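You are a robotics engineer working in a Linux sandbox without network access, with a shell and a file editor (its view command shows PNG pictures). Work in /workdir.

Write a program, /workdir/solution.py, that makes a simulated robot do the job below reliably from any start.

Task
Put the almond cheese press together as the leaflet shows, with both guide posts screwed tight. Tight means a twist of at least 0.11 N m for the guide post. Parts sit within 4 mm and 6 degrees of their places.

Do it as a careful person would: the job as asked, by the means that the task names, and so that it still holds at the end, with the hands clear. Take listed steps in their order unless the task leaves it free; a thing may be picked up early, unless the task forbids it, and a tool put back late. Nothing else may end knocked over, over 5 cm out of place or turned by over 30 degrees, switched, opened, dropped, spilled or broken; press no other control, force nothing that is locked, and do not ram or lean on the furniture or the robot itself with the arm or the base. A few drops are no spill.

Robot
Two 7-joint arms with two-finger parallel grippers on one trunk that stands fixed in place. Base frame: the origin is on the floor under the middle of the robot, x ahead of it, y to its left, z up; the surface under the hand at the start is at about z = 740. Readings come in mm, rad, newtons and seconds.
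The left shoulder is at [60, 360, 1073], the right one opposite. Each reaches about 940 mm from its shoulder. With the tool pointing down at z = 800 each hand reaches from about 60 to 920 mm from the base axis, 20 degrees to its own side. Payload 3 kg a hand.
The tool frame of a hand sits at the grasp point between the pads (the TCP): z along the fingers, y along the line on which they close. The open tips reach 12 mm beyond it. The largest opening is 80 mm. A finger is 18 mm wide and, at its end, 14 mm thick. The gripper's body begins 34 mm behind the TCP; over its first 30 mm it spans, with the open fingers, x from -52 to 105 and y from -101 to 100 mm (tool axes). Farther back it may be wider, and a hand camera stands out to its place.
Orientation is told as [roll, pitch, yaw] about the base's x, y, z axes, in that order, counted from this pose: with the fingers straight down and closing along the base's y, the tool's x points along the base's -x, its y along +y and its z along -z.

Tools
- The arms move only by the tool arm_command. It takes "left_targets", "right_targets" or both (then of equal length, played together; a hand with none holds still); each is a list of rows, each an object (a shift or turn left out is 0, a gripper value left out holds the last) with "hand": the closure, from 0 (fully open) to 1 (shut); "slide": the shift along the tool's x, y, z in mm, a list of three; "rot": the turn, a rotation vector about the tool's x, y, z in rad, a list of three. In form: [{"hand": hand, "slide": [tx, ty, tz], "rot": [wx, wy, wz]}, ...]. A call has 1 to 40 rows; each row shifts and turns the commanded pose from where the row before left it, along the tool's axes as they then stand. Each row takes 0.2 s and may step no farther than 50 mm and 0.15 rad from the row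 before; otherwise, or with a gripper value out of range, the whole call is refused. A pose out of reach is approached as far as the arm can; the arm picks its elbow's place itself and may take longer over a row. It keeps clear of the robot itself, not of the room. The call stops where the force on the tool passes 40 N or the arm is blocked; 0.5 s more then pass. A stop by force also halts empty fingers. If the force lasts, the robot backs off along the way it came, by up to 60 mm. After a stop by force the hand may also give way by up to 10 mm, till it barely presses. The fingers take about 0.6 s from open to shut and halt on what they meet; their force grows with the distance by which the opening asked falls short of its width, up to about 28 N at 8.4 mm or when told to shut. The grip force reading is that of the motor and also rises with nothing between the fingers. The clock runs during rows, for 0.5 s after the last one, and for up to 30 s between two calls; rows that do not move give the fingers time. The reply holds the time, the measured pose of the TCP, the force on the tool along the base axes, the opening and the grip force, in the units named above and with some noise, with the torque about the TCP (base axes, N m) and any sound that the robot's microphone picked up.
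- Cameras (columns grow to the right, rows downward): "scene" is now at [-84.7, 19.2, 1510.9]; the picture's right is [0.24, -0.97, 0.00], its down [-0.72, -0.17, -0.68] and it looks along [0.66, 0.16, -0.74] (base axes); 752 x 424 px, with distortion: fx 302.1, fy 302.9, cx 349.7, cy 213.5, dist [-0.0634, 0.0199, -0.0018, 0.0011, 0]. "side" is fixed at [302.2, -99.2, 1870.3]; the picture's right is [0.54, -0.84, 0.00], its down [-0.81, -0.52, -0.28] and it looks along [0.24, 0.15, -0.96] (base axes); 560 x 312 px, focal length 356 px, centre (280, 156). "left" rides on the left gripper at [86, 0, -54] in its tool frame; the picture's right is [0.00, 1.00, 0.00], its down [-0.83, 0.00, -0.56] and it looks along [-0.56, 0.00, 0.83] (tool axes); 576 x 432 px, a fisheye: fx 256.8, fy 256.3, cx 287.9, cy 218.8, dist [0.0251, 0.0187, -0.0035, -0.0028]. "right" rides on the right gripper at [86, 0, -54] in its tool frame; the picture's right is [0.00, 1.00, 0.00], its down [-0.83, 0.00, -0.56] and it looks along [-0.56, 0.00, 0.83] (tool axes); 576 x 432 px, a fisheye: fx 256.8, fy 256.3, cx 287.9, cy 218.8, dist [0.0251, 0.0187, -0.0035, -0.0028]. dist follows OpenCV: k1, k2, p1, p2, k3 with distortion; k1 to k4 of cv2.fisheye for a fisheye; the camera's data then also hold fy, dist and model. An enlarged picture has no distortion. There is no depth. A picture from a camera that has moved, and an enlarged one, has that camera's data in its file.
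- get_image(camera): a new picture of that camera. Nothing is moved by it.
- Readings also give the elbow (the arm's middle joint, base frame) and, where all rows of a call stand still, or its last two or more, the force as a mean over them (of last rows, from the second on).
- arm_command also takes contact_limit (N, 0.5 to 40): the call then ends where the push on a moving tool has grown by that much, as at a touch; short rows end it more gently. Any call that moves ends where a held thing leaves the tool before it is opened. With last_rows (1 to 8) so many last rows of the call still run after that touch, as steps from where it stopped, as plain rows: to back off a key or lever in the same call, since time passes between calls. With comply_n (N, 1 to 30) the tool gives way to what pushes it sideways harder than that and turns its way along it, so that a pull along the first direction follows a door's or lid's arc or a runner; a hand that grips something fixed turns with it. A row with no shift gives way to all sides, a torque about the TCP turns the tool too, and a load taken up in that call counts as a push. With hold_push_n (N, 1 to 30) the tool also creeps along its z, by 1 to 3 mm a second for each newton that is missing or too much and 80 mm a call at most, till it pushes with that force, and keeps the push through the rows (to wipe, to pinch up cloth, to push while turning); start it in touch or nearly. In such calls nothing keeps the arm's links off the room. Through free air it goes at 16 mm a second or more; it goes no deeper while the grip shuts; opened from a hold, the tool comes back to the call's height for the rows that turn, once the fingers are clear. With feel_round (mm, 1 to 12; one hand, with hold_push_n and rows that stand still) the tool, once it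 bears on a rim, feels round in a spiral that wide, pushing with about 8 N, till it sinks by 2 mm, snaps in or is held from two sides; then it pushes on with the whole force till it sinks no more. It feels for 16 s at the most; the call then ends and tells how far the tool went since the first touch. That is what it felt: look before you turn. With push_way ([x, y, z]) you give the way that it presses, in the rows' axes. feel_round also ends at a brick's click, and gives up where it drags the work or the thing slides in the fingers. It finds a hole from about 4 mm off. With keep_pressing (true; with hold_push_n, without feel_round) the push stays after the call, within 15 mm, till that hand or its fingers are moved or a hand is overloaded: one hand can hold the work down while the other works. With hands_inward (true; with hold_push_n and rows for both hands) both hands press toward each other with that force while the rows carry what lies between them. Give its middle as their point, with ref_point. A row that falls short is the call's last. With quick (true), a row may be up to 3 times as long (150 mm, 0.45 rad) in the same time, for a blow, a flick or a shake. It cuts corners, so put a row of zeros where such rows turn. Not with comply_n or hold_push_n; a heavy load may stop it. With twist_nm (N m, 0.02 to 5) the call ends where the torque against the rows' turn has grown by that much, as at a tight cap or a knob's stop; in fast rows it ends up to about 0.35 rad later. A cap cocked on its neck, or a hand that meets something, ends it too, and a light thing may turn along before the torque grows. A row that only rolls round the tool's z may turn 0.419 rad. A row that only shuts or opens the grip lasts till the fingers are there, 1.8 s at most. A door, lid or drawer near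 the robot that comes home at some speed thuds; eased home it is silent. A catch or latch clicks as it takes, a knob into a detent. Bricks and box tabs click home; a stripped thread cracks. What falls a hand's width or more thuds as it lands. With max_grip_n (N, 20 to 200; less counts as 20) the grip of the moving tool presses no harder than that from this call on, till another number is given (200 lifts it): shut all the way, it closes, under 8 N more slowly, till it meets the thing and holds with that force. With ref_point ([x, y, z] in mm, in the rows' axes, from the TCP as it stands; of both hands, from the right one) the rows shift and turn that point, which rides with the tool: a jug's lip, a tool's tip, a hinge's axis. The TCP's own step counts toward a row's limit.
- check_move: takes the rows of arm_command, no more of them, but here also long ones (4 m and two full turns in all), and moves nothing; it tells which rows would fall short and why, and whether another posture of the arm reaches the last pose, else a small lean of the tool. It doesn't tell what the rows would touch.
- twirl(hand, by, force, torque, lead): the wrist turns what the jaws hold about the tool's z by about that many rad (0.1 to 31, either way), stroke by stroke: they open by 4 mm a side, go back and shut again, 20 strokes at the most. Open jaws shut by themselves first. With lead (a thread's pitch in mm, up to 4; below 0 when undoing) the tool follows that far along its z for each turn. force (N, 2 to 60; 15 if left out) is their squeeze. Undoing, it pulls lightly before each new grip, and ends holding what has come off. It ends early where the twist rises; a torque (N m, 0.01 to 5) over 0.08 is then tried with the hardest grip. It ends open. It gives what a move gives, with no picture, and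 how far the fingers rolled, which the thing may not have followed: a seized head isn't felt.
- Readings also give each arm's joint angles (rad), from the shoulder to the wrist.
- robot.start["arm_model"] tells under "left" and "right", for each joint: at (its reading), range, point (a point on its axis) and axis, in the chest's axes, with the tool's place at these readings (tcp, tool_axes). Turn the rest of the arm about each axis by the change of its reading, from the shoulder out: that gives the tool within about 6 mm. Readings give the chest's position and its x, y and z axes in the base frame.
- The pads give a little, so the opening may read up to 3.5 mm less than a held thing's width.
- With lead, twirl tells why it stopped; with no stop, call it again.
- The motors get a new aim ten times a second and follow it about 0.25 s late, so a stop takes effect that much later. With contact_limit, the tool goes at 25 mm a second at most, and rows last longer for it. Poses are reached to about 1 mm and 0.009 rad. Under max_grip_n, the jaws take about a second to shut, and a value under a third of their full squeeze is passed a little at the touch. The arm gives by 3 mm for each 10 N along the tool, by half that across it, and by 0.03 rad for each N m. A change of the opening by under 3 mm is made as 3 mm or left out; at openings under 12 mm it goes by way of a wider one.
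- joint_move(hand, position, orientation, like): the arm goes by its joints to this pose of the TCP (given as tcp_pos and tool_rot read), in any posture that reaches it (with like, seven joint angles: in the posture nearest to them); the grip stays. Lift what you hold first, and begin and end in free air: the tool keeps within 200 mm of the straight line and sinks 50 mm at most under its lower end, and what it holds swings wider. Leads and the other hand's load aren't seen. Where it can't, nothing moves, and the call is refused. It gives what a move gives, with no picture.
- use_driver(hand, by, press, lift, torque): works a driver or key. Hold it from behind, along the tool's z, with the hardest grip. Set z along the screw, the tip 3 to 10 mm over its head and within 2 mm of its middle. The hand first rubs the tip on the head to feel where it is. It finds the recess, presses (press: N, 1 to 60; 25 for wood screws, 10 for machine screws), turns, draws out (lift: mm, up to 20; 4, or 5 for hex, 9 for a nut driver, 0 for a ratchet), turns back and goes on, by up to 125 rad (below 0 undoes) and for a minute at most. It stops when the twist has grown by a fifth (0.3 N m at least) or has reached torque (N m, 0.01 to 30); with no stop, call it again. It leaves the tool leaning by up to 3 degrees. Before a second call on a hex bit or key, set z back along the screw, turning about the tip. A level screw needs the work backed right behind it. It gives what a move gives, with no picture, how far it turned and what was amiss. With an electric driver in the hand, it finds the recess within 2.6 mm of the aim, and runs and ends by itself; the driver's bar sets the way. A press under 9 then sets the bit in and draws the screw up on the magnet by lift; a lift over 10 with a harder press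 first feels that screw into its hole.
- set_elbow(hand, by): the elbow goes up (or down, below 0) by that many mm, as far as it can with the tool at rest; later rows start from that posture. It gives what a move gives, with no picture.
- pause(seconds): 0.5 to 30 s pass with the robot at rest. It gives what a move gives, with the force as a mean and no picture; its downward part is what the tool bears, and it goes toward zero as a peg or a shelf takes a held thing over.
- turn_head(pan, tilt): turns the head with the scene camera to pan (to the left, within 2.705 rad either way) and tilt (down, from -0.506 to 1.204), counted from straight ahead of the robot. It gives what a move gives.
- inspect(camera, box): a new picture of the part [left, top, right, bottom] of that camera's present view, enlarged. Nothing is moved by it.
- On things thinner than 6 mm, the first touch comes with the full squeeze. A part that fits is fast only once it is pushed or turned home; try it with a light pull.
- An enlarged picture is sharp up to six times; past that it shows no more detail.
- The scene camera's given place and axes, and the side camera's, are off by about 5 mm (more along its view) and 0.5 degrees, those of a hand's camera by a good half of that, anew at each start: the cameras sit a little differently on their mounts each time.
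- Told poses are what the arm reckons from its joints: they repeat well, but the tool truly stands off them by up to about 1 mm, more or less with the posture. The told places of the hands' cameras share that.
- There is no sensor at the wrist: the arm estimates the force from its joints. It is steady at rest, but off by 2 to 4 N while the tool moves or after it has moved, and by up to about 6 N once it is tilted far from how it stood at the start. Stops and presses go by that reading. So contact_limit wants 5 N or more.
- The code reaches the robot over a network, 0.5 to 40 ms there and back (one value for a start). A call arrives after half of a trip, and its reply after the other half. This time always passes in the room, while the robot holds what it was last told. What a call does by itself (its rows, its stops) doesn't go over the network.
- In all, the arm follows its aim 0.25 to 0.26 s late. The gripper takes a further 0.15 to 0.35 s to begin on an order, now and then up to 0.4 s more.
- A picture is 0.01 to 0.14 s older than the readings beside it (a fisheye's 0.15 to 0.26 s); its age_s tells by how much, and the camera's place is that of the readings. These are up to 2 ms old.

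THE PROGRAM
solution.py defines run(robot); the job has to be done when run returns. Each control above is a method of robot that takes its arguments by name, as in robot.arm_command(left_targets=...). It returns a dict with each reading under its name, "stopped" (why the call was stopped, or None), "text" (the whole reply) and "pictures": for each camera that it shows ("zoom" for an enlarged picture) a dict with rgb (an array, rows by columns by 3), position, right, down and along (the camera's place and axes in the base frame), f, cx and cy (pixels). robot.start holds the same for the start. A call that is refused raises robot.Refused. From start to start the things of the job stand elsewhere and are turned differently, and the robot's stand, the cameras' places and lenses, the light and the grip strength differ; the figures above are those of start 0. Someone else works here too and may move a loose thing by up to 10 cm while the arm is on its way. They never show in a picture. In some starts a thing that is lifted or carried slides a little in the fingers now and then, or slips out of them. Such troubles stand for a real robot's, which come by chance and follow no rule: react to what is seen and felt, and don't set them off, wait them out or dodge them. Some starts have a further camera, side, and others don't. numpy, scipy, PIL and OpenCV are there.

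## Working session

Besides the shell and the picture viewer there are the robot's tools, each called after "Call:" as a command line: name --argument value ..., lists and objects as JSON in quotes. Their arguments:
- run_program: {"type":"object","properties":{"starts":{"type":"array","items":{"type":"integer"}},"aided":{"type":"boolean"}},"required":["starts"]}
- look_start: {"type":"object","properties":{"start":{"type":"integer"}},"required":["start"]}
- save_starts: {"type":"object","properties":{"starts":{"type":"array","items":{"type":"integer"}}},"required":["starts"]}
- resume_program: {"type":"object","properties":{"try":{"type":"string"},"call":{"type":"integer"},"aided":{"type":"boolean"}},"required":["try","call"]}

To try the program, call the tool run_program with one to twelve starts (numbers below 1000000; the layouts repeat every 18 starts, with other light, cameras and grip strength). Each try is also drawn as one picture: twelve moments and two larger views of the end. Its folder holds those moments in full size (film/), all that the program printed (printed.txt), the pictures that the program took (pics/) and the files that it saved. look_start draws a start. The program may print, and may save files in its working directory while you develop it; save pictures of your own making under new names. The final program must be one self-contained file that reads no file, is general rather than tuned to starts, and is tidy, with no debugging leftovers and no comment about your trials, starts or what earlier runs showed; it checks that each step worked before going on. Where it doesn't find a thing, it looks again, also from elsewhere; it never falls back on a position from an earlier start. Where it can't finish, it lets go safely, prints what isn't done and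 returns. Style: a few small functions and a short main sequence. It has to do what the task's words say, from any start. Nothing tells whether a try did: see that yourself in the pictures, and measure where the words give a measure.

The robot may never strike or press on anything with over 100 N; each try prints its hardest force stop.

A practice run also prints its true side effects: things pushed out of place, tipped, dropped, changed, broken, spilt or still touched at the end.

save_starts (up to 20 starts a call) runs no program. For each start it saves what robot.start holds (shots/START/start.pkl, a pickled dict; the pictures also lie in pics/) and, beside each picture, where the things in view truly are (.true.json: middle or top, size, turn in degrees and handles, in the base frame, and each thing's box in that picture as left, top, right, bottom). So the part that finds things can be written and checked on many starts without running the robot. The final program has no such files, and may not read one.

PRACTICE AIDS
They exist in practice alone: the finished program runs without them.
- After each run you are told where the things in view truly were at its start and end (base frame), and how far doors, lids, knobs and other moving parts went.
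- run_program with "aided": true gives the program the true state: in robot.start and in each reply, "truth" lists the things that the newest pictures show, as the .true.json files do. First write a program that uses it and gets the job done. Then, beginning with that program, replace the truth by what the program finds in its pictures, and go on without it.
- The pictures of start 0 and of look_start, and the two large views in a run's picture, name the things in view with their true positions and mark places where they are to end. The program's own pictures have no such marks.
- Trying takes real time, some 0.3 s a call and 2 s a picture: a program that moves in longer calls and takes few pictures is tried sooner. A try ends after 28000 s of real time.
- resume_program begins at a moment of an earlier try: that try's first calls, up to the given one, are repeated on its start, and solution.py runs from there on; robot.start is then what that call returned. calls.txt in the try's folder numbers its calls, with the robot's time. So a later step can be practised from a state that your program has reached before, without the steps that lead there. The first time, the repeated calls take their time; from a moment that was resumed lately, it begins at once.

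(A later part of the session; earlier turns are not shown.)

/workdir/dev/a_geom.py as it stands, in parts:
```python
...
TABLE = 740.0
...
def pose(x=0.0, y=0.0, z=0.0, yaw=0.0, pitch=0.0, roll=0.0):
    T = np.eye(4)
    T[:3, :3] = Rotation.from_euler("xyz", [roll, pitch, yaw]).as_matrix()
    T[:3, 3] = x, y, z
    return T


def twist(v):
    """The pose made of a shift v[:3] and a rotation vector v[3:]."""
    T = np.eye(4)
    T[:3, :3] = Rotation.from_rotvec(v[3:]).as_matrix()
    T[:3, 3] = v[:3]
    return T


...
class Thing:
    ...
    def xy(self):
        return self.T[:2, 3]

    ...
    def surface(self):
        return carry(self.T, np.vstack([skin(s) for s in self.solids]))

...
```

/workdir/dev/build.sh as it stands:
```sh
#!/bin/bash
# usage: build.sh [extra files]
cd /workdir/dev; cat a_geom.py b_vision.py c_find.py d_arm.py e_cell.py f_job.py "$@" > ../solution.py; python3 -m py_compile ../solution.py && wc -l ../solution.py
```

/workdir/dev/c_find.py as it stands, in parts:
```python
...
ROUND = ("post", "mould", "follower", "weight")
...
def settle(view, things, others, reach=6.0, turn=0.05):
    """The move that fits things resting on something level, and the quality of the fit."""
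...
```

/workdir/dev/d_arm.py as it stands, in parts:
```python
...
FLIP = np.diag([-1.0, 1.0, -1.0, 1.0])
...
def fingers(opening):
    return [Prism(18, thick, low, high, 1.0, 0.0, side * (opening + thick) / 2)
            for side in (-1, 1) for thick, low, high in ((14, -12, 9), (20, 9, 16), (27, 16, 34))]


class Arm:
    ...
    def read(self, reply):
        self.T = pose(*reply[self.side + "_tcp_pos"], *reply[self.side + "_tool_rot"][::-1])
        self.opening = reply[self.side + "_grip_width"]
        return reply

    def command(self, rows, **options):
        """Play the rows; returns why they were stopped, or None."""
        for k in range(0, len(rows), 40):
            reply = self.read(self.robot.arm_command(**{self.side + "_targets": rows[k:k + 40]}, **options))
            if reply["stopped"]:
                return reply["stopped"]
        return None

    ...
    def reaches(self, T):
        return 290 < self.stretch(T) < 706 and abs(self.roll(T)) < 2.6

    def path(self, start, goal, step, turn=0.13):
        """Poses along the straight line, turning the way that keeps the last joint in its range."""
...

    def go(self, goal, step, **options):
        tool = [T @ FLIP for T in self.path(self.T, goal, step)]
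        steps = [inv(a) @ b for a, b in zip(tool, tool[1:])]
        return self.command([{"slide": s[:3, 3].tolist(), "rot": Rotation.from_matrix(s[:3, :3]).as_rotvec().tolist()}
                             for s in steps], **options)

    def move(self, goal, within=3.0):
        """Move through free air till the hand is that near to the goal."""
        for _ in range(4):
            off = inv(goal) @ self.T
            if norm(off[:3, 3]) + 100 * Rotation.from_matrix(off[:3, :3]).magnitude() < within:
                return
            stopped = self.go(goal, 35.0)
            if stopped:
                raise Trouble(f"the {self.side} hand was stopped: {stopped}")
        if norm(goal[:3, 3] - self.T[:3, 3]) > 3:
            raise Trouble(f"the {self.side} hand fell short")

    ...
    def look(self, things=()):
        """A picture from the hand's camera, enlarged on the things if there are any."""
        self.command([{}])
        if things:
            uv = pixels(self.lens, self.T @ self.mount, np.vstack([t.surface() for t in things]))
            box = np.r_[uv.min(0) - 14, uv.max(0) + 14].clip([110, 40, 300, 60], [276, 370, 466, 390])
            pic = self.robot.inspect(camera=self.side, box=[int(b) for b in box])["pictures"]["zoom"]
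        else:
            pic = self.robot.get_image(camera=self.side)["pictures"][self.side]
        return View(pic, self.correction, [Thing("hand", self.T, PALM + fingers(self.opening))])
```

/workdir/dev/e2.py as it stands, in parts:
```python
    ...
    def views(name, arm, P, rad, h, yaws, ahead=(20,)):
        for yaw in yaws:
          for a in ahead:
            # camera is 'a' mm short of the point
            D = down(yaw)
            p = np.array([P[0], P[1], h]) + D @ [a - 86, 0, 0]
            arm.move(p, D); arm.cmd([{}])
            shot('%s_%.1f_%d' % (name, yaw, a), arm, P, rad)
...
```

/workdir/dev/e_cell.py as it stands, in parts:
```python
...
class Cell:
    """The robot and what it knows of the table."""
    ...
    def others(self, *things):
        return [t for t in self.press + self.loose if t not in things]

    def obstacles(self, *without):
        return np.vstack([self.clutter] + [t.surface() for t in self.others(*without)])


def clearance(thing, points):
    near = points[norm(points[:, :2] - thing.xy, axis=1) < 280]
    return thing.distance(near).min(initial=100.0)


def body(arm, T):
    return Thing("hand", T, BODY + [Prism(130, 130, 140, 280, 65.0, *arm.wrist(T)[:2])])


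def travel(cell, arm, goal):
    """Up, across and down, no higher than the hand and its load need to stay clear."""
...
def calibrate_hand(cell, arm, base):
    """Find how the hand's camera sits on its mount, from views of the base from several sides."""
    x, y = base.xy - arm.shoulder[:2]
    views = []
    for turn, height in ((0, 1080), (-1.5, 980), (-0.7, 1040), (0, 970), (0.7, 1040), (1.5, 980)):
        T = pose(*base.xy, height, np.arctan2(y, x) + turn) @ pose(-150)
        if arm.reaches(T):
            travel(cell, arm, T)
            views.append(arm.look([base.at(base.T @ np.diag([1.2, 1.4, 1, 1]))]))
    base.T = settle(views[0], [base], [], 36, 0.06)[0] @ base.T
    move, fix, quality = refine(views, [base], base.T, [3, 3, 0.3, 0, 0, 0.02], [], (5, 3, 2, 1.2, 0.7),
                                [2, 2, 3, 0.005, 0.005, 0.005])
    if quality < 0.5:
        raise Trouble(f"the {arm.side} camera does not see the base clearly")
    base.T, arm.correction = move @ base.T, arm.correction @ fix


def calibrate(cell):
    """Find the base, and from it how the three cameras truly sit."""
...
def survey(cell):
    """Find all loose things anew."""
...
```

View /workdir/pics/m.png

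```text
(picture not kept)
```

```bash
cd /workdir; cut -c1-150 runs/009_start1/log.txt
```

```text
big err [ 0.3 -0.5  0.8] [ 1.35  4.81 -2.99] foot [-0.39 -0.31  0.8 ] [0.206, 0.019, 0.105, 2.236, -0.003, 0.89, -0.89]
still err [ 0.1 -0.4  0.7] [2.64 4.25 1.01] foot [-0.51 -0.02  0.7 ] [0.206, 0.019, 0.105, 2.238, -0.003, 0.89, -0.887]
still err [ 0.1 -0.4  0.7] [2.64 4.25 1.01] foot [-0.51 -0.02  0.7 ] [0.206, 0.019, 0.105, 2.238, -0.003, 0.89, -0.887]
still err [ 0.1 -0.4  0.7] [2.64 4.25 1.01] foot [-0.51 -0.02  0.7 ] [0.206, 0.019, 0.105, 2.238, -0.003, 0.89, -0.887]
x+0.4 err [-0.3 -0.4  0.7] [2.64 4.25 1.01] foot [-0.91 -0.02  0.7 ] [0.206, 0.019, 0.105, 2.238, -0.003, 0.89, -0.887]
x+0.4 err [0.2 0.1 0.6] [2.64 4.25 1.01] foot [-0.41  0.48  0.6 ] [0.206, 0.023, 0.105, 2.234, -0.003, 0.89, -0.887]
x+0.4 err [-0.2  0.   0.6] [2.64 4.25 1.01] foot [-0.81  0.38  0.6 ] [0.206, 0.023, 0.105, 2.234, -0.003, 0.89, -0.887]
x+0.4 err [0.3 0.1 0.7] [2.64 4.25 1.01] foot [-0.31  0.48  0.7 ] [0.206, 0.024, 0.103, 2.231, -0.003, 0.892, -0.887]
x+0.4 err [0.  0.  0.7] [2.64 4.25 1.01] foot [-0.61  0.38  0.7 ] [0.206, 0.024, 0.103, 2.231, -0.003, 0.89, -0.887]
x+0.4 err [-0.4  0.   0.8] [2.64 4.25 1.01] foot [-1.01  0.38  0.8 ] [0.206, 0.024, 0.103, 2.231, -0.003, 0.89, -0.887]
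x+0.4 err [0.3 0.6 0.7] [2.64 4.25 1.01] foot [-0.31  0.98  0.7 ] [0.204, 0.026, 0.103, 2.229, -0.003, 0.892, -0.888]
x+0.4 err [-0.2  0.6  0.9] [2.64 4.25 1.01] foot [-0.81  0.98  0.9 ] [0.204, 0.026, 0.103, 2.229, -0.003, 0.892, -0.888]
y+0.4 err [-0.2  0.2  0.9] [2.64 4.25 1.01] foot [-0.81  0.58  0.9 ] [0.204, 0.026, 0.103, 2.229, -0.003, 0.892, -0.888]
y+0.4 err [-0.2 -0.2  0.8] [2.64 4.25 1.01] foot [-0.81  0.18  0.8 ] [0.204, 0.026, 0.103, 2.229, -0.003, 0.892, -0.888]
y+0.4 err [-0.4  0.1  0.6] [2.64 4.25 1.01] foot [-1.01  0.48  0.6 ] [0.204, 0.024, 0.103, 2.231, -0.003, 0.89, -0.89]
y+0.4 err [-0.4 -0.4  0.6] [2.64 4.25 1.01] foot [-1.01 -0.02  0.6 ] [0.204, 0.024, 0.103, 2.231, -0.003, 0.892, -0.89]
y+0.4 err [0.3 0.4 0.5] [2.64 4.25 1.01] foot [-0.31  0.78  0.5 ] [0.202, 0.026, 0.101, 2.229, -0.003, 0.892, -0.892]
y+0.4 err [0.3 0.  0.5] [2.64 4.25 1.01] foot [-0.31  0.38  0.5 ] [0.202, 0.026, 0.101, 2.229, -0.003, 0.892, -0.892]
away err [-0.2  0.2  0.5] [1.91 6.11 1.01] foot [-1.07  0.47  0.5 ] [0.194, 0.058, 0.096, 2.023, -0.007, 1.066, -0.906]
back err [ 0.1  0.5 -0.4] [1.14 2.59 1.  ] foot [-0.27  0.66 -0.4 ] [0.202, -0.054, 0.105, 2.164, 0.005, 1.035, -0.894]
down40 err [-0.4  0.4 -0.7] [2.64 4.25 1.01] foot [-1.01  0.78 -0.7 ] [0.202, -0.031, 0.105, 2.19, 0.003, 0.988, -0.892]
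down20 err [-0.5  0.4 -0.8] [2.64 4.25 1.01] foot [-1.11  0.78 -0.8 ] [0.202, -0.009, 0.106, 2.218, 0.0, 0.937, -0.89]
down10 err [-0.7  0.3 -0.5] [2.64 4.25 1.01] foot [-1.31  0.68 -0.5 ] [0.202, 0.005, 0.106, 2.231, -0.002, 0.911, -0.888]
down5 err [-0.7  0.3 -0.1] [2.64 4.25 1.01] foot [-1.31  0.68 -0.1 ] [0.202, 0.012, 0.106, 2.236, -0.002, 0.901, -0.888]
down0 err [-0.5  0.1 -1. ] [2.64 4.25 1.01] foot [-1.11  0.48 -1.  ] [0.202, 0.019, 0.106, 2.241, -0.003, 0.885, -0.887]
away err [-0.5 -0.2 -0.8] [0. 0. 1.] foot [-0.5 -0.2 -0.8] [0.215, -0.171, 0.117, 2.295, 0.023, 1.016, -0.88]
back err [-0.3  0.6  0. ] [1.14 2.59 1.  ] foot [-0.67  0.76  0.  ] [0.202, -0.054, 0.105, 2.162, 0.007, 1.035, -0.895]
down40 err [-0.2 -0.2 -0.8] [0. 0. 1.] foot [-0.2 -0.2 -0.8] [0.202, -0.033, 0.106, 2.194, 0.003, 0.981, -0.892]
down20 err [ 0.3 -0.2 -0.9] [1.86 0.73 1.  ] foot [ 0.2   0.07 -0.9 ] [0.202, -0.007, 0.108, 2.218, 0.0, 0.93, -0.888]
down10 err [ 0.   0.9 -1.2] [0. 0. 1.] foot [ 0.   0.9 -1.2] [0.201, 0.005, 0.106, 2.232, -0.002, 0.904, -0.89]
down5 err [-0.5 -0.2 -0.8] [0. 0. 1.] foot [-0.5 -0.2 -0.8] [0.202, 0.012, 0.108, 2.238, -0.002, 0.892, -0.887]
down0 err [-0.2 -0.2 -0.7] [0. 0. 1.] foot [-0.2 -0.2 -0.7] [0.202, 0.019, 0.108, 2.243, -0.003, 0.881, -0.887]
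away err [-0.4 -0.2 -1.1] [-0.73  1.86  1.  ] foot [-0.67 -0.3  -1.1 ] [0.166, -0.087, 0.07, 2.204, 0.009, 1.025, -0.969]
back err [-0.4  0.6 -0.9] [1.86 0.73 1.  ] foot [-0.5   0.87 -0.9 ] [0.199, -0.054, 0.11, 2.166, 0.005, 1.031, -0.894]
down40 err [-0.6  0.4 -1.7] [0. 0. 1.] foot [-0.6  0.4 -1.7] [0.199, -0.033, 0.11, 2.196, 0.003, 0.979, -0.892]
down20 err [-0.1  0.3 -1.8] [1.14 2.59 1.  ] foot [-0.47  0.46 -1.8 ] [0.199, -0.007, 0.11, 2.222, 0.0, 0.929, -0.89]
down10 err [ 0.1  0.4 -1.7] [0. 0. 1.] foot [ 0.1  0.4 -1.7] [0.199, 0.007, 0.11, 2.232, -0.002, 0.904, -0.888]
down5 err [ 0.1  0.4 -1.3] [0. 0. 1.] foot [ 0.1  0.4 -1.3] [0.199, 0.012, 0.11, 2.238, -0.002, 0.892, -0.888]
down0 err [-0.2  0.1 -1.8] [0. 0. 1.] foot [-0.2  0.1 -1.8] [0.199, 0.019, 0.112, 2.244, -0.003, 0.878, -0.887]
away err [ 0.1  0.1 -2. ] [1.86 0.73 1.  ] foot [-0.    0.37 -2.  ] [0.234, -0.014, 0.147, 2.119, 0.002, 1.037, -0.819]
back err [-0.3  0.2 -1.7] [-0.73  1.86  1.  ] foot [-0.57  0.1  -1.7 ] [0.197, -0.054, 0.11, 2.168, 0.009, 1.028, -0.895]
down40 err [-0.3  0.3 -1.8] [0. 0. 1.] foot [-0.3  0.3 -1.8] [0.197, -0.031, 0.11, 2.196, 0.003, 0.979, -0.892]
down20 err [-0.1  0.2 -2.3] [1.86 0.73 1.  ] foot [-0.2   0.47 -2.3 ] [0.197, -0.007, 0.112, 2.22, 0.0, 0.929, -0.89]
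down10 err [ 0.3  0.3 -2.3] [0. 0. 1.] foot [ 0.3  0.3 -2.3] [0.197, 0.007, 0.112, 2.232, -0.002, 0.902, -0.888]
down5 err [ 0.   0.2 -1.9] [0. 0. 1.] foot [ 0.   0.2 -1.9] [0.197, 0.014, 0.112, 2.238, -0.002, 0.89, -0.888]
down0 err [-0.3 -0.1 -2.3] [0. 0. 1.] foot [-0.3 -0.1 -2.3] [0.199, 0.021, 0.112, 2.244, -0.003, 0.876, -0.887]
tilt err [ 0.1  0.2 -1.6] [ 0.72 -1.85  1.8 ] foot [ 0.34  0.29 -1.6 ] [0.209, -0.019, 0.124, 2.114, -0.084, 1.114, -0.826]
back err [ 0.   0.2 -1.7] [3.73 1.45 1.  ] foot [-0.21  0.73 -1.7 ] [0.199, -0.052, 0.11, 2.166, 0.002, 1.031, -0.892]
wait err [ 0.2  0.2 -1.8] [3.73 1.45 1.  ] foot [-0.01  0.73 -1.8 ] [0.199, -0.052, 0.11, 2.166, 0.002, 1.03, -0.892]
down20 err [-0.1  0.  -2.7] [5.59 2.18 1.  ] foot [-0.41  0.8  -2.7 ] [0.199, -0.005, 0.112, 2.22, -0.003, 0.929, -0.887]
down0 err [ 0.3 -0.3 -2.9] [3.73 1.45 1.  ] foot [ 0.09  0.23 -2.9 ] [0.199, 0.024, 0.112, 2.243, -0.009, 0.878, -0.883]
tilt err [-0.1 -0.1 -3.1] [0.06 5.36 0.51] foot [-0.86 -0.09 -3.13] [0.188, -0.08, 0.098, 2.217, 0.108, 0.951, -0.974]
back err [ 0.   0.4 -2.6] [-0.73  1.86  1.  ] foot [-0.27  0.3  -2.6 ] [0.192, -0.052, 0.115, 2.168, 0.009, 1.026, -0.897]
wait err [ 0.   0.5 -2.8] [-2.59  1.14  1.  ] foot [-0.16  0.13 -2.8 ] [0.192, -0.052, 0.115, 2.168, 0.009, 1.026, -0.899]
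down20 err [-0.3  0.4 -4.2] [-2.59  1.14  1.  ] foot [-0.46  0.03 -4.2 ] [0.192, -0.005, 0.117, 2.225, 0.003, 0.923, -0.894]
down0 err [-0.1 -0.1 -4.1] [-2.59  1.14  1.  ] foot [-0.26 -0.47 -4.1 ] [0.192, 0.024, 0.117, 2.246, 0.0, 0.873, -0.89]
tilt err [-0.5  0.  -4.3] [-0.36  0.93  1.  ] foot [-0.64 -0.04 -4.31] [0.199, -0.091, 0.126, 2.236, -0.066, 0.92, -0.836]
back err [-0.6  0.2 -3.8] [ 0.72 -1.86 -1.  ] foot [-0.33  0.3  -3.8 ] [0.195, -0.054, 0.113, 2.173, 0.005, 1.019, -0.895]
wait err [-0.5  0.1 -4. ] [ 0.72 -1.86 -1.  ] foot [-0.23  0.2  -4.  ] [0.195, -0.054, 0.113, 2.175, 0.005, 1.019, -0.895]
down20 err [-0.5  0.  -5. ] [ 0.72 -1.86 -1.  ] foot [-0.23  0.1  -5.  ] [0.195, -0.005, 0.115, 2.229, -0.002, 0.916, -0.89]
down0 err [-0.2 -0.2 -5.1] [ 0.72 -1.86 -1.  ] foot [ 0.07 -0.1  -5.1 ] [0.195, 0.024, 0.115, 2.25, -0.005, 0.867, -0.887]
tilt err [ 0.   0.  -4.5] [-1.14 -2.59 -1.  ] foot [ 0.36 -0.15 -4.53] [0.183, -0.01, 0.106, 2.107, 0.07, 1.122, -0.944]
back err [-0.4 -0.4 -4.9] [ 3.52 -0.78 -1.  ] foot [-0.29  0.1  -4.9 ] [0.192, -0.051, 0.117, 2.171, 0.003, 1.021, -0.892]
wait err [-0.4 -0.3 -4.7] [ 2.8   1.09 -1.  ] foot [-0.56  0.1  -4.7 ] [0.192, -0.051, 0.117, 2.171, 0.003, 1.021, -0.894]
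down20 err [-0.3 -0.2 -5.4] [ 2.8   1.09 -1.  ] foot [-0.46  0.2  -5.4 ] [0.192, -0.002, 0.119, 2.225, -0.003, 0.92, -0.888]
down0 err [-0.4  0.4 -5.7] [ 2.8   1.09 -1.  ] foot [-0.56  0.8  -5.7 ] [0.192, 0.026, 0.119, 2.248, -0.007, 0.869, -0.885]
```

```bash
cd /workdir/dev; python3 - <<'E'
s=open('d_arm.py').read()
a=s.index('    def go(self'); b=s.index('    def move(self')
s=s[:a]+'''    def go(self, goal, step, **options):
        """One straight move; rows count in tenths of a mm and a degree, so each makes up for the last."""
        rows, aim = [], self.T @ FLIP
        for T in self.path(self.T, goal, step)[1:]:
            change = inv(aim) @ T @ FLIP
            slide = change[:3, 3].round(1)
            turn = np.radians(Rotation.from_matrix(change[:3, :3]).as_rotvec(degrees=True).round(1))
            rows.append({"slide": slide.tolist(), "rot": turn.tolist()})
            aim = aim @ twist(np.r_[slide, turn])
        return self.command(rows, **options)

'''+s[b:]
open('d_arm.py','w').write(s)
s=open('e_cell.py').read()
s=s.replace('''    base.T = settle(views[0], [base], [], 36, 0.06)[0] @ base.T
''','''    base.T = settle(views[0], [base], [], 36, 0.06)[0] @ base.T
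    base.T[2, 3] = TABLE
''').replace("[3, 3, 0.3, 0, 0, 0.02]","[3, 3, 0, 0, 0, 0.02]")
open('e_cell.py','w').write(s)
E
cat > x2.py <<'E'
def _run(robot):
    cell = Cell(robot); calibrate(cell); survey(cell)
    out = {'corr': [a.correction for a in cell.arms], 'truth': robot.start['truth'], 'shots': []}
    done = set()
    for t in sorted(cell.press + cell.loose, key=lambda t: t.xy[0]):
        if t.kind in done or t.kind in ('leaflet',): continue
        done.add(t.kind)
        arm = cell.arms[0] if t.xy[1] > -60 else cell.arms[1]
        az = np.arctan2(*(t.xy - arm.shoulder[:2])[::-1]); top = t.surface()[:, 2].max(); mid = (top + t.T[2, 3]) / 2
        pts = cell.obstacles()
        for turn, pitch, back, up in ((0, 0, 0, 40), (1.3, 0, -50, 70), (-1.3, 0, 10, 30), (-0.5, -0.6, 30, 45), (0.5, -0.6, 50, 30), (1.2, -0.5, 40, 50), (-1.2, -0.5, 40, 50), (0, -0.8, 60, 55)):
            if t.kind not in ROUND: back += 20; up += 30
            for extra in (0, 20, 40):
                T = pose(*t.xy, top + up + extra, az + turn) @ pose(-back, 0, 0, 0, pitch)
                if arm.reaches(T) and clearance(body(arm, T), pts) > 15 and clearance(Thing('hand', T, fingers(80)), pts) > 12 and body(arm, T).surface()[:, 2].min() > 755:
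                    travel(cell, arm, T); v = arm.look([t])
                    out['shots'].append(dict(kind=t.kind, T=t.T, pic=v.pic, corr=arm.correction, hand=arm.T, opening=arm.opening, things=[(o.kind, o.T) for o in cell.others(t)]))
                    break
    pickle.dump(out, open('shots.pkl', 'wb'))
E
sed -i 's/np.r_\[uv.min(0) - 14, uv.max(0) + 14\].clip(\[110, 40, 300, 60\], \[276, 370, 466, 390\])/np.r_[uv.min(0) - 14, uv.max(0) + 14].clip([90, 10, 110, 30], [466, 390, 486, 410])/' d_arm.py
./build.sh z_dev.py x2.py
```

```text
1089 ../solution.py
```

Call:
run_program --starts '[0,1]' --aided true

```text
start 0: the program ran to its end; ended at 117 s after 68 calls; force stops 0; side effects: none; picture: runs/010_start0/film.png
truly, at the start (base frame, mm): press base middle [638.0, 63.0, 759.0], turned -77.0 degrees; drip tray middle [465.0, 455.0, 752.0], turned -114.0 degrees; cheese mould middle [604.0, -254.0, 767.0], turned -11.0 degrees; follower middle [527.0, -140.0, 777.0], turned 106.0 degrees; iron weight middle [752.0, -123.0, 755.0], turned -111.0 degrees; cheese mould middle [738.0, -231.0, 767.0], turned 41.0 degrees; follower middle [457.0, -13.0, 777.0], turned -167.0 degrees; iron weight middle [863.0, -240.0, 755.0], turned 145.0 degrees; pressing board middle [771.0, 67.0, 761.0], turned -88.0 degrees; tie bar middle [454.0, 147.0, 748.0], turned -109.0 degrees; guide post middle [626.0, 397.0, 838.0], turned -89.0 degrees; guide post middle [626.0, 333.0, 838.0], turned -89.0 degrees; peg block middle [626.0, 365.0, 754.0], turned -89.0 degrees; carrying knob middle [633.0, 530.0, 792.0], turned -90.0 degrees; yellow stick lid middle [593.0, 630.0, 804.0], turned 0.0 degrees; teal stick lid middle [551.0, 630.0,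 804.0], turned 0.0 degrees
truly, at the end (base frame, mm): press base middle [638.0, 63.0, 759.0], turned -77.0 degrees; drip tray middle [465.0, 455.0, 752.0], turned -114.0 degrees; cheese mould middle [604.0, -254.0, 767.0], turned -11.0 degrees; follower middle [527.0, -140.0, 777.0], turned 106.0 degrees; iron weight middle [752.0, -123.0, 755.0], turned -111.0 degrees; cheese mould middle [738.0, -231.0, 767.0], turned 41.0 degrees; follower middle [457.0, -13.0, 777.0], turned -167.0 degrees; iron weight middle [863.0, -240.0, 755.0], turned 145.0 degrees; pressing board middle [771.0, 67.0, 761.0], turned -88.0 degrees; tie bar middle [454.0, 147.0, 748.0], turned -109.0 degrees; guide post middle [626.0, 397.0, 838.0], turned -89.0 degrees; guide post middle [626.0, 333.0, 838.0], turned -89.0 degrees; peg block middle [626.0, 365.0, 754.0], turned -89.0 degrees
Traceback (most recent call last):
  File "solution.py", line 1067, in run
    _run(Spy(robot))
    ~~~~^^^^^^^^^^^^
  File "solution.py", line 1086, in _run
    travel(cell, arm, T); v = arm.look([t])
    ~~~~~~^^^^^^^^^^^^^^
  File "solution.py", line 632, in travel
    arm.move(T)
    ~~~~~~~~^^^
  File "solution.py", line 563, in move
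    raise Trouble(f"the {self.side} hand fell short")
<run_path>.Trouble: the left hand fell short

real 144 s cpu 25 s

start 1: the program ran to its end; ended at 125 s after 76 calls; force stops 0; side effects: none; picture: runs/010_start1/film.png
truly, at the start (base frame, mm): press base middle [654.0, 126.0, 759.0], turned -85.0 degrees; drip tray middle [449.0, 379.0, 752.0], turned 0.0 degrees; cheese mould middle [438.0, -95.0, 767.0], turned 32.0 degrees; follower middle [926.0, -193.0, 777.0], turned -93.0 degrees; iron weight middle [490.0, 7.0, 755.0], turned 155.0 degrees; cheese mould middle [606.0, -78.0, 767.0], turned -162.0 degrees; follower middle [701.0, -225.0, 777.0], turned 148.0 degrees; iron weight middle [719.0, -67.0, 755.0], turned 102.0 degrees; pressing board middle [774.0, 147.0, 761.0], turned -90.0 degrees; tie bar middle [479.0, 175.0, 748.0], turned -59.0 degrees; guide post middle [685.0, 429.0, 838.0], turned -80.0 degrees; guide post middle [696.0, 366.0, 838.0], turned -80.0 degrees; peg block middle [690.0, 397.0, 754.0], turned -80.0 degrees; cheese press leaflet middle [920.0, 140.0, 873.0], turned -89.0 degrees; carrying knob middle [633.0, 580.0, 792.0], turned -90.0 degrees
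truly, at the end (base frame, mm): press base middle [654.0, 126.0, 759.0], turned -85.0 degrees; drip tray middle [449.0, 379.0, 752.0], turned 0.0 degrees; cheese mould middle [438.0, -95.0, 767.0], turned 32.0 degrees; follower middle [926.0, -193.0, 777.0], turned -93.0 degrees; iron weight middle [490.0, 7.0, 755.0], turned 155.0 degrees; cheese mould middle [606.0, -78.0, 767.0], turned -162.0 degrees; follower middle [701.0, -225.0, 777.0], turned 148.0 degrees; iron weight middle [719.0, -67.0, 755.0], turned 102.0 degrees; pressing board middle [774.0, 147.0, 761.0], turned -90.0 degrees; tie bar middle [479.0, 175.0, 748.0], turned -59.0 degrees; guide post middle [685.0, 429.0, 838.0], turned -80.0 degrees; guide post middle [696.0, 366.0, 838.0], turned -80.0 degrees; teal stick lid middle [550.0, 680.0, 804.0], turned 0.0 degrees; yellow stick lid middle [593.0, 680.0, 804.0], turned 0.0 degrees; pink stick lid middle [636.0, 680.0, 804.0], turned 0.0 degrees; carrying knob middle [633.0, 580.0, 792.0], turned -90.0 degrees
Traceback (most recent call last):
  File "solution.py", line 1067, in run
    _run(Spy(robot))
    ~~~~^^^^^^^^^^^^
  File "solution.py", line 1086, in _run
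    travel(cell, arm, T); v = arm.look([t])
    ~~~~~~^^^^^^^^^^^^^^
  File "solution.py", line 617, in travel
    travel(cell, other, other.home)
    ~~~~~~^^^^^^^^^^^^^^^^^^^^^^^^^
  File "solution.py", line 632, in travel
    arm.move(T)
    ~~~~~~~~^^^
  File "solution.py", line 563, in move
    raise Trouble(f"the {self.side} hand fell short")
<run_path>.Trouble: the right hand fell short

real 159 s cpu 25 s
```

```bash
cd /workdir; for s in 0 1; do grep -B14 Traceback runs/010_start$s/log.txt | cut -c1-400; grep -E '^corr|fit[2-5] ' runs/010_start$s/log.txt; done; tail -3 runs/010_start1/calls.txt | cut -c1-600
```

```text
#56 t101 arm_c l 20  [461.3, 176.0, 815.5] [-0.004, 0.0, -1.8] F [0.2, -1.4, 0.2] w 79.9 0.0 
#58 inspect {'camera': 'left', 'box': [245, 47, 366, 365]} pic 21
#59 t107 arm_c l 20  [409.3, 108.2, 835.8] [-0.003, -0.501, 0.712] F [0.7, -0.5, -3.1] w 79.9 0.2 
#61 inspect {'camera': 'left', 'box': [125, 54, 367, 272]} pic 22
#62 t112 arm_c l 19  [461.2, 206.9, 835.5] [0.0, -0.501, -1.7] F [-0.6, -1.2, -0.2] w 79.9 0.2 
#64 inspect {'camera': 'left', 'box': [241, 29, 403, 277]} pic 23
#65 t115 arm_c l 9  [459.5, 73.3, 846.8] [0.003, -0.204, -1.122] F [0.6, -1.2, -1.6] w 79.9 0.1 
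   TEXT left hand out of reach, approached as far as the arm can: row 6 (row 6: joint 6, 7 at its end (1 is at the shoulder); short by 13.0 mm and 0.07 rad)
#66 t115 arm_c l 4  [459.1, 71.6, 846.0] [0.004, -0.206, -1.11] F [0.5, -1.2, -2.4] w 79.9 0.1 
   TEXT left hand out of reach, approached as far as the arm can: row 1 (row 1: joint 6, 7 at its end (1 is at the shoulder); short by 19.0 mm and 0.087 rad)
#67 t116 arm_c l 4  [458.4, 69.7, 844.8] [0.004, -0.206, -1.103] F [0.6, -0.1, 0.1] w 79.9 0.1 
   TEXT left hand out of reach, approached as far as the arm can: row 1 (row 1: joint 6, 7 at its end (1 is at the shoulder); short by 19.0 mm and 0.087 rad)
#68 t117 arm_c l 4  [457.4, 67.6, 845.0] [0.009, -0.208, -1.087] F [0.9, -0.3, -0.1] w 79.9 0.1 
   TEXT left hand out of reach, approached as far as the arm can: row 1 (row 1: joint 6, 7 at its end (1 is at the shoulder); short by 19.0 mm and 0.087 rad)
Traceback (most recent call last):
corr ['[1.04 -0.10 -1.23 | -0.0056 -0.0020 -0.0034]', '[-0.43 -0.08 -5.79 | 0.0051 0.0016 0.0021]', '[1.44 -0.55 -3.55 | -0.0068 0.0017 0.0009]']
   TEXT right hand out of reach, approached as far as the arm can: row 1 (row 1: joint 5, 6 at its end (1 is at the shoulder); short by 5.0 mm and 0.035 rad)
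#67 t116 arm_c r 1  [406.8, -75.9, 843.6] [0.016, -0.496, -0.592] F [-0.7, 0.4, 1.4] w 80.0 0.1 
#68 t117 arm_c r 1  [406.8, -75.9, 843.6] [0.016, -0.496, -0.592] F [-0.8, 0.4, 1.3] w 80.0 0.0 
#69 t118 arm_c r 1  [406.1, -76.6, 843.7] [0.007, -0.503, -0.597] F [-0.8, 1.0, 1.2] w 80.0 0.0 
#70 t119 arm_c r 1  [406.8, -75.5, 843.7] [0.016, -0.496, -0.592] F [-1.4, 0.5, 1.0] w 80.0 0.2 
#72 inspect {'camera': 'right', 'box': [223, 127, 350, 274]} pic 23
#73 t122 arm_c r 20  [370.2, -359.5, 962.0] [0.0, -0.277, -0.599] F [0.0, 1.2, 1.0] w 80.0 0.0 
   TEXT right hand out of reach, approached as far as the arm can: row 10 (row 10: joint 5, 6 at its end (1 is at the shoulder); short by 33.0 mm and 0.035 rad)
#74 t123 arm_c r 11  [369.6, -370.4, 964.7] [0.002, -0.277, -0.599] F [-0.7, 1.2, 0.6] w 80.0 0.0 
   TEXT right hand out of reach, approached as far as the arm can: row 1 (row 1: joint 5, 6 at its end (1 is at the shoulder); short by 23.0 mm and 0.017 rad)
#75 t124 arm_c r 11  [368.0, -381.8, 966.0] [0.008, -0.272, -0.601] F [0.1, 0.8, 1.4] w 80.0 0.0 
   TEXT right hand out of reach, approached as far as the arm can: row 1 (row 1: joint 5, 6 at its end (1 is at the shoulder); short by 23.0 mm and 0.017 rad)
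#76 t125 arm_c r 11  [366.7, -391.9, 968.4] [0.008, -0.272, -0.601] F [-0.1, 0.4, 1.5] w 80.0 0.0 
   TEXT right hand out of reach, approached as far as the arm can: row 1 (row 1: joint 5, 6 at its end (1 is at the shoulder); short by 22.0 mm and 0.017 rad)
Traceback (most recent call last):
corr ['[-0.58 -3.38 -2.99 | -0.0011 0.0025 0.0031]', '[1.66 -0.37 -3.24 | 0.0033 0.0009 -0.0024]', '[0.63 -5.59 6.45 | -0.0009 0.0072 0.0031]']
74 123.3 s arm_command
75 124.0 s arm_command
76 124.7 s arm_command
```

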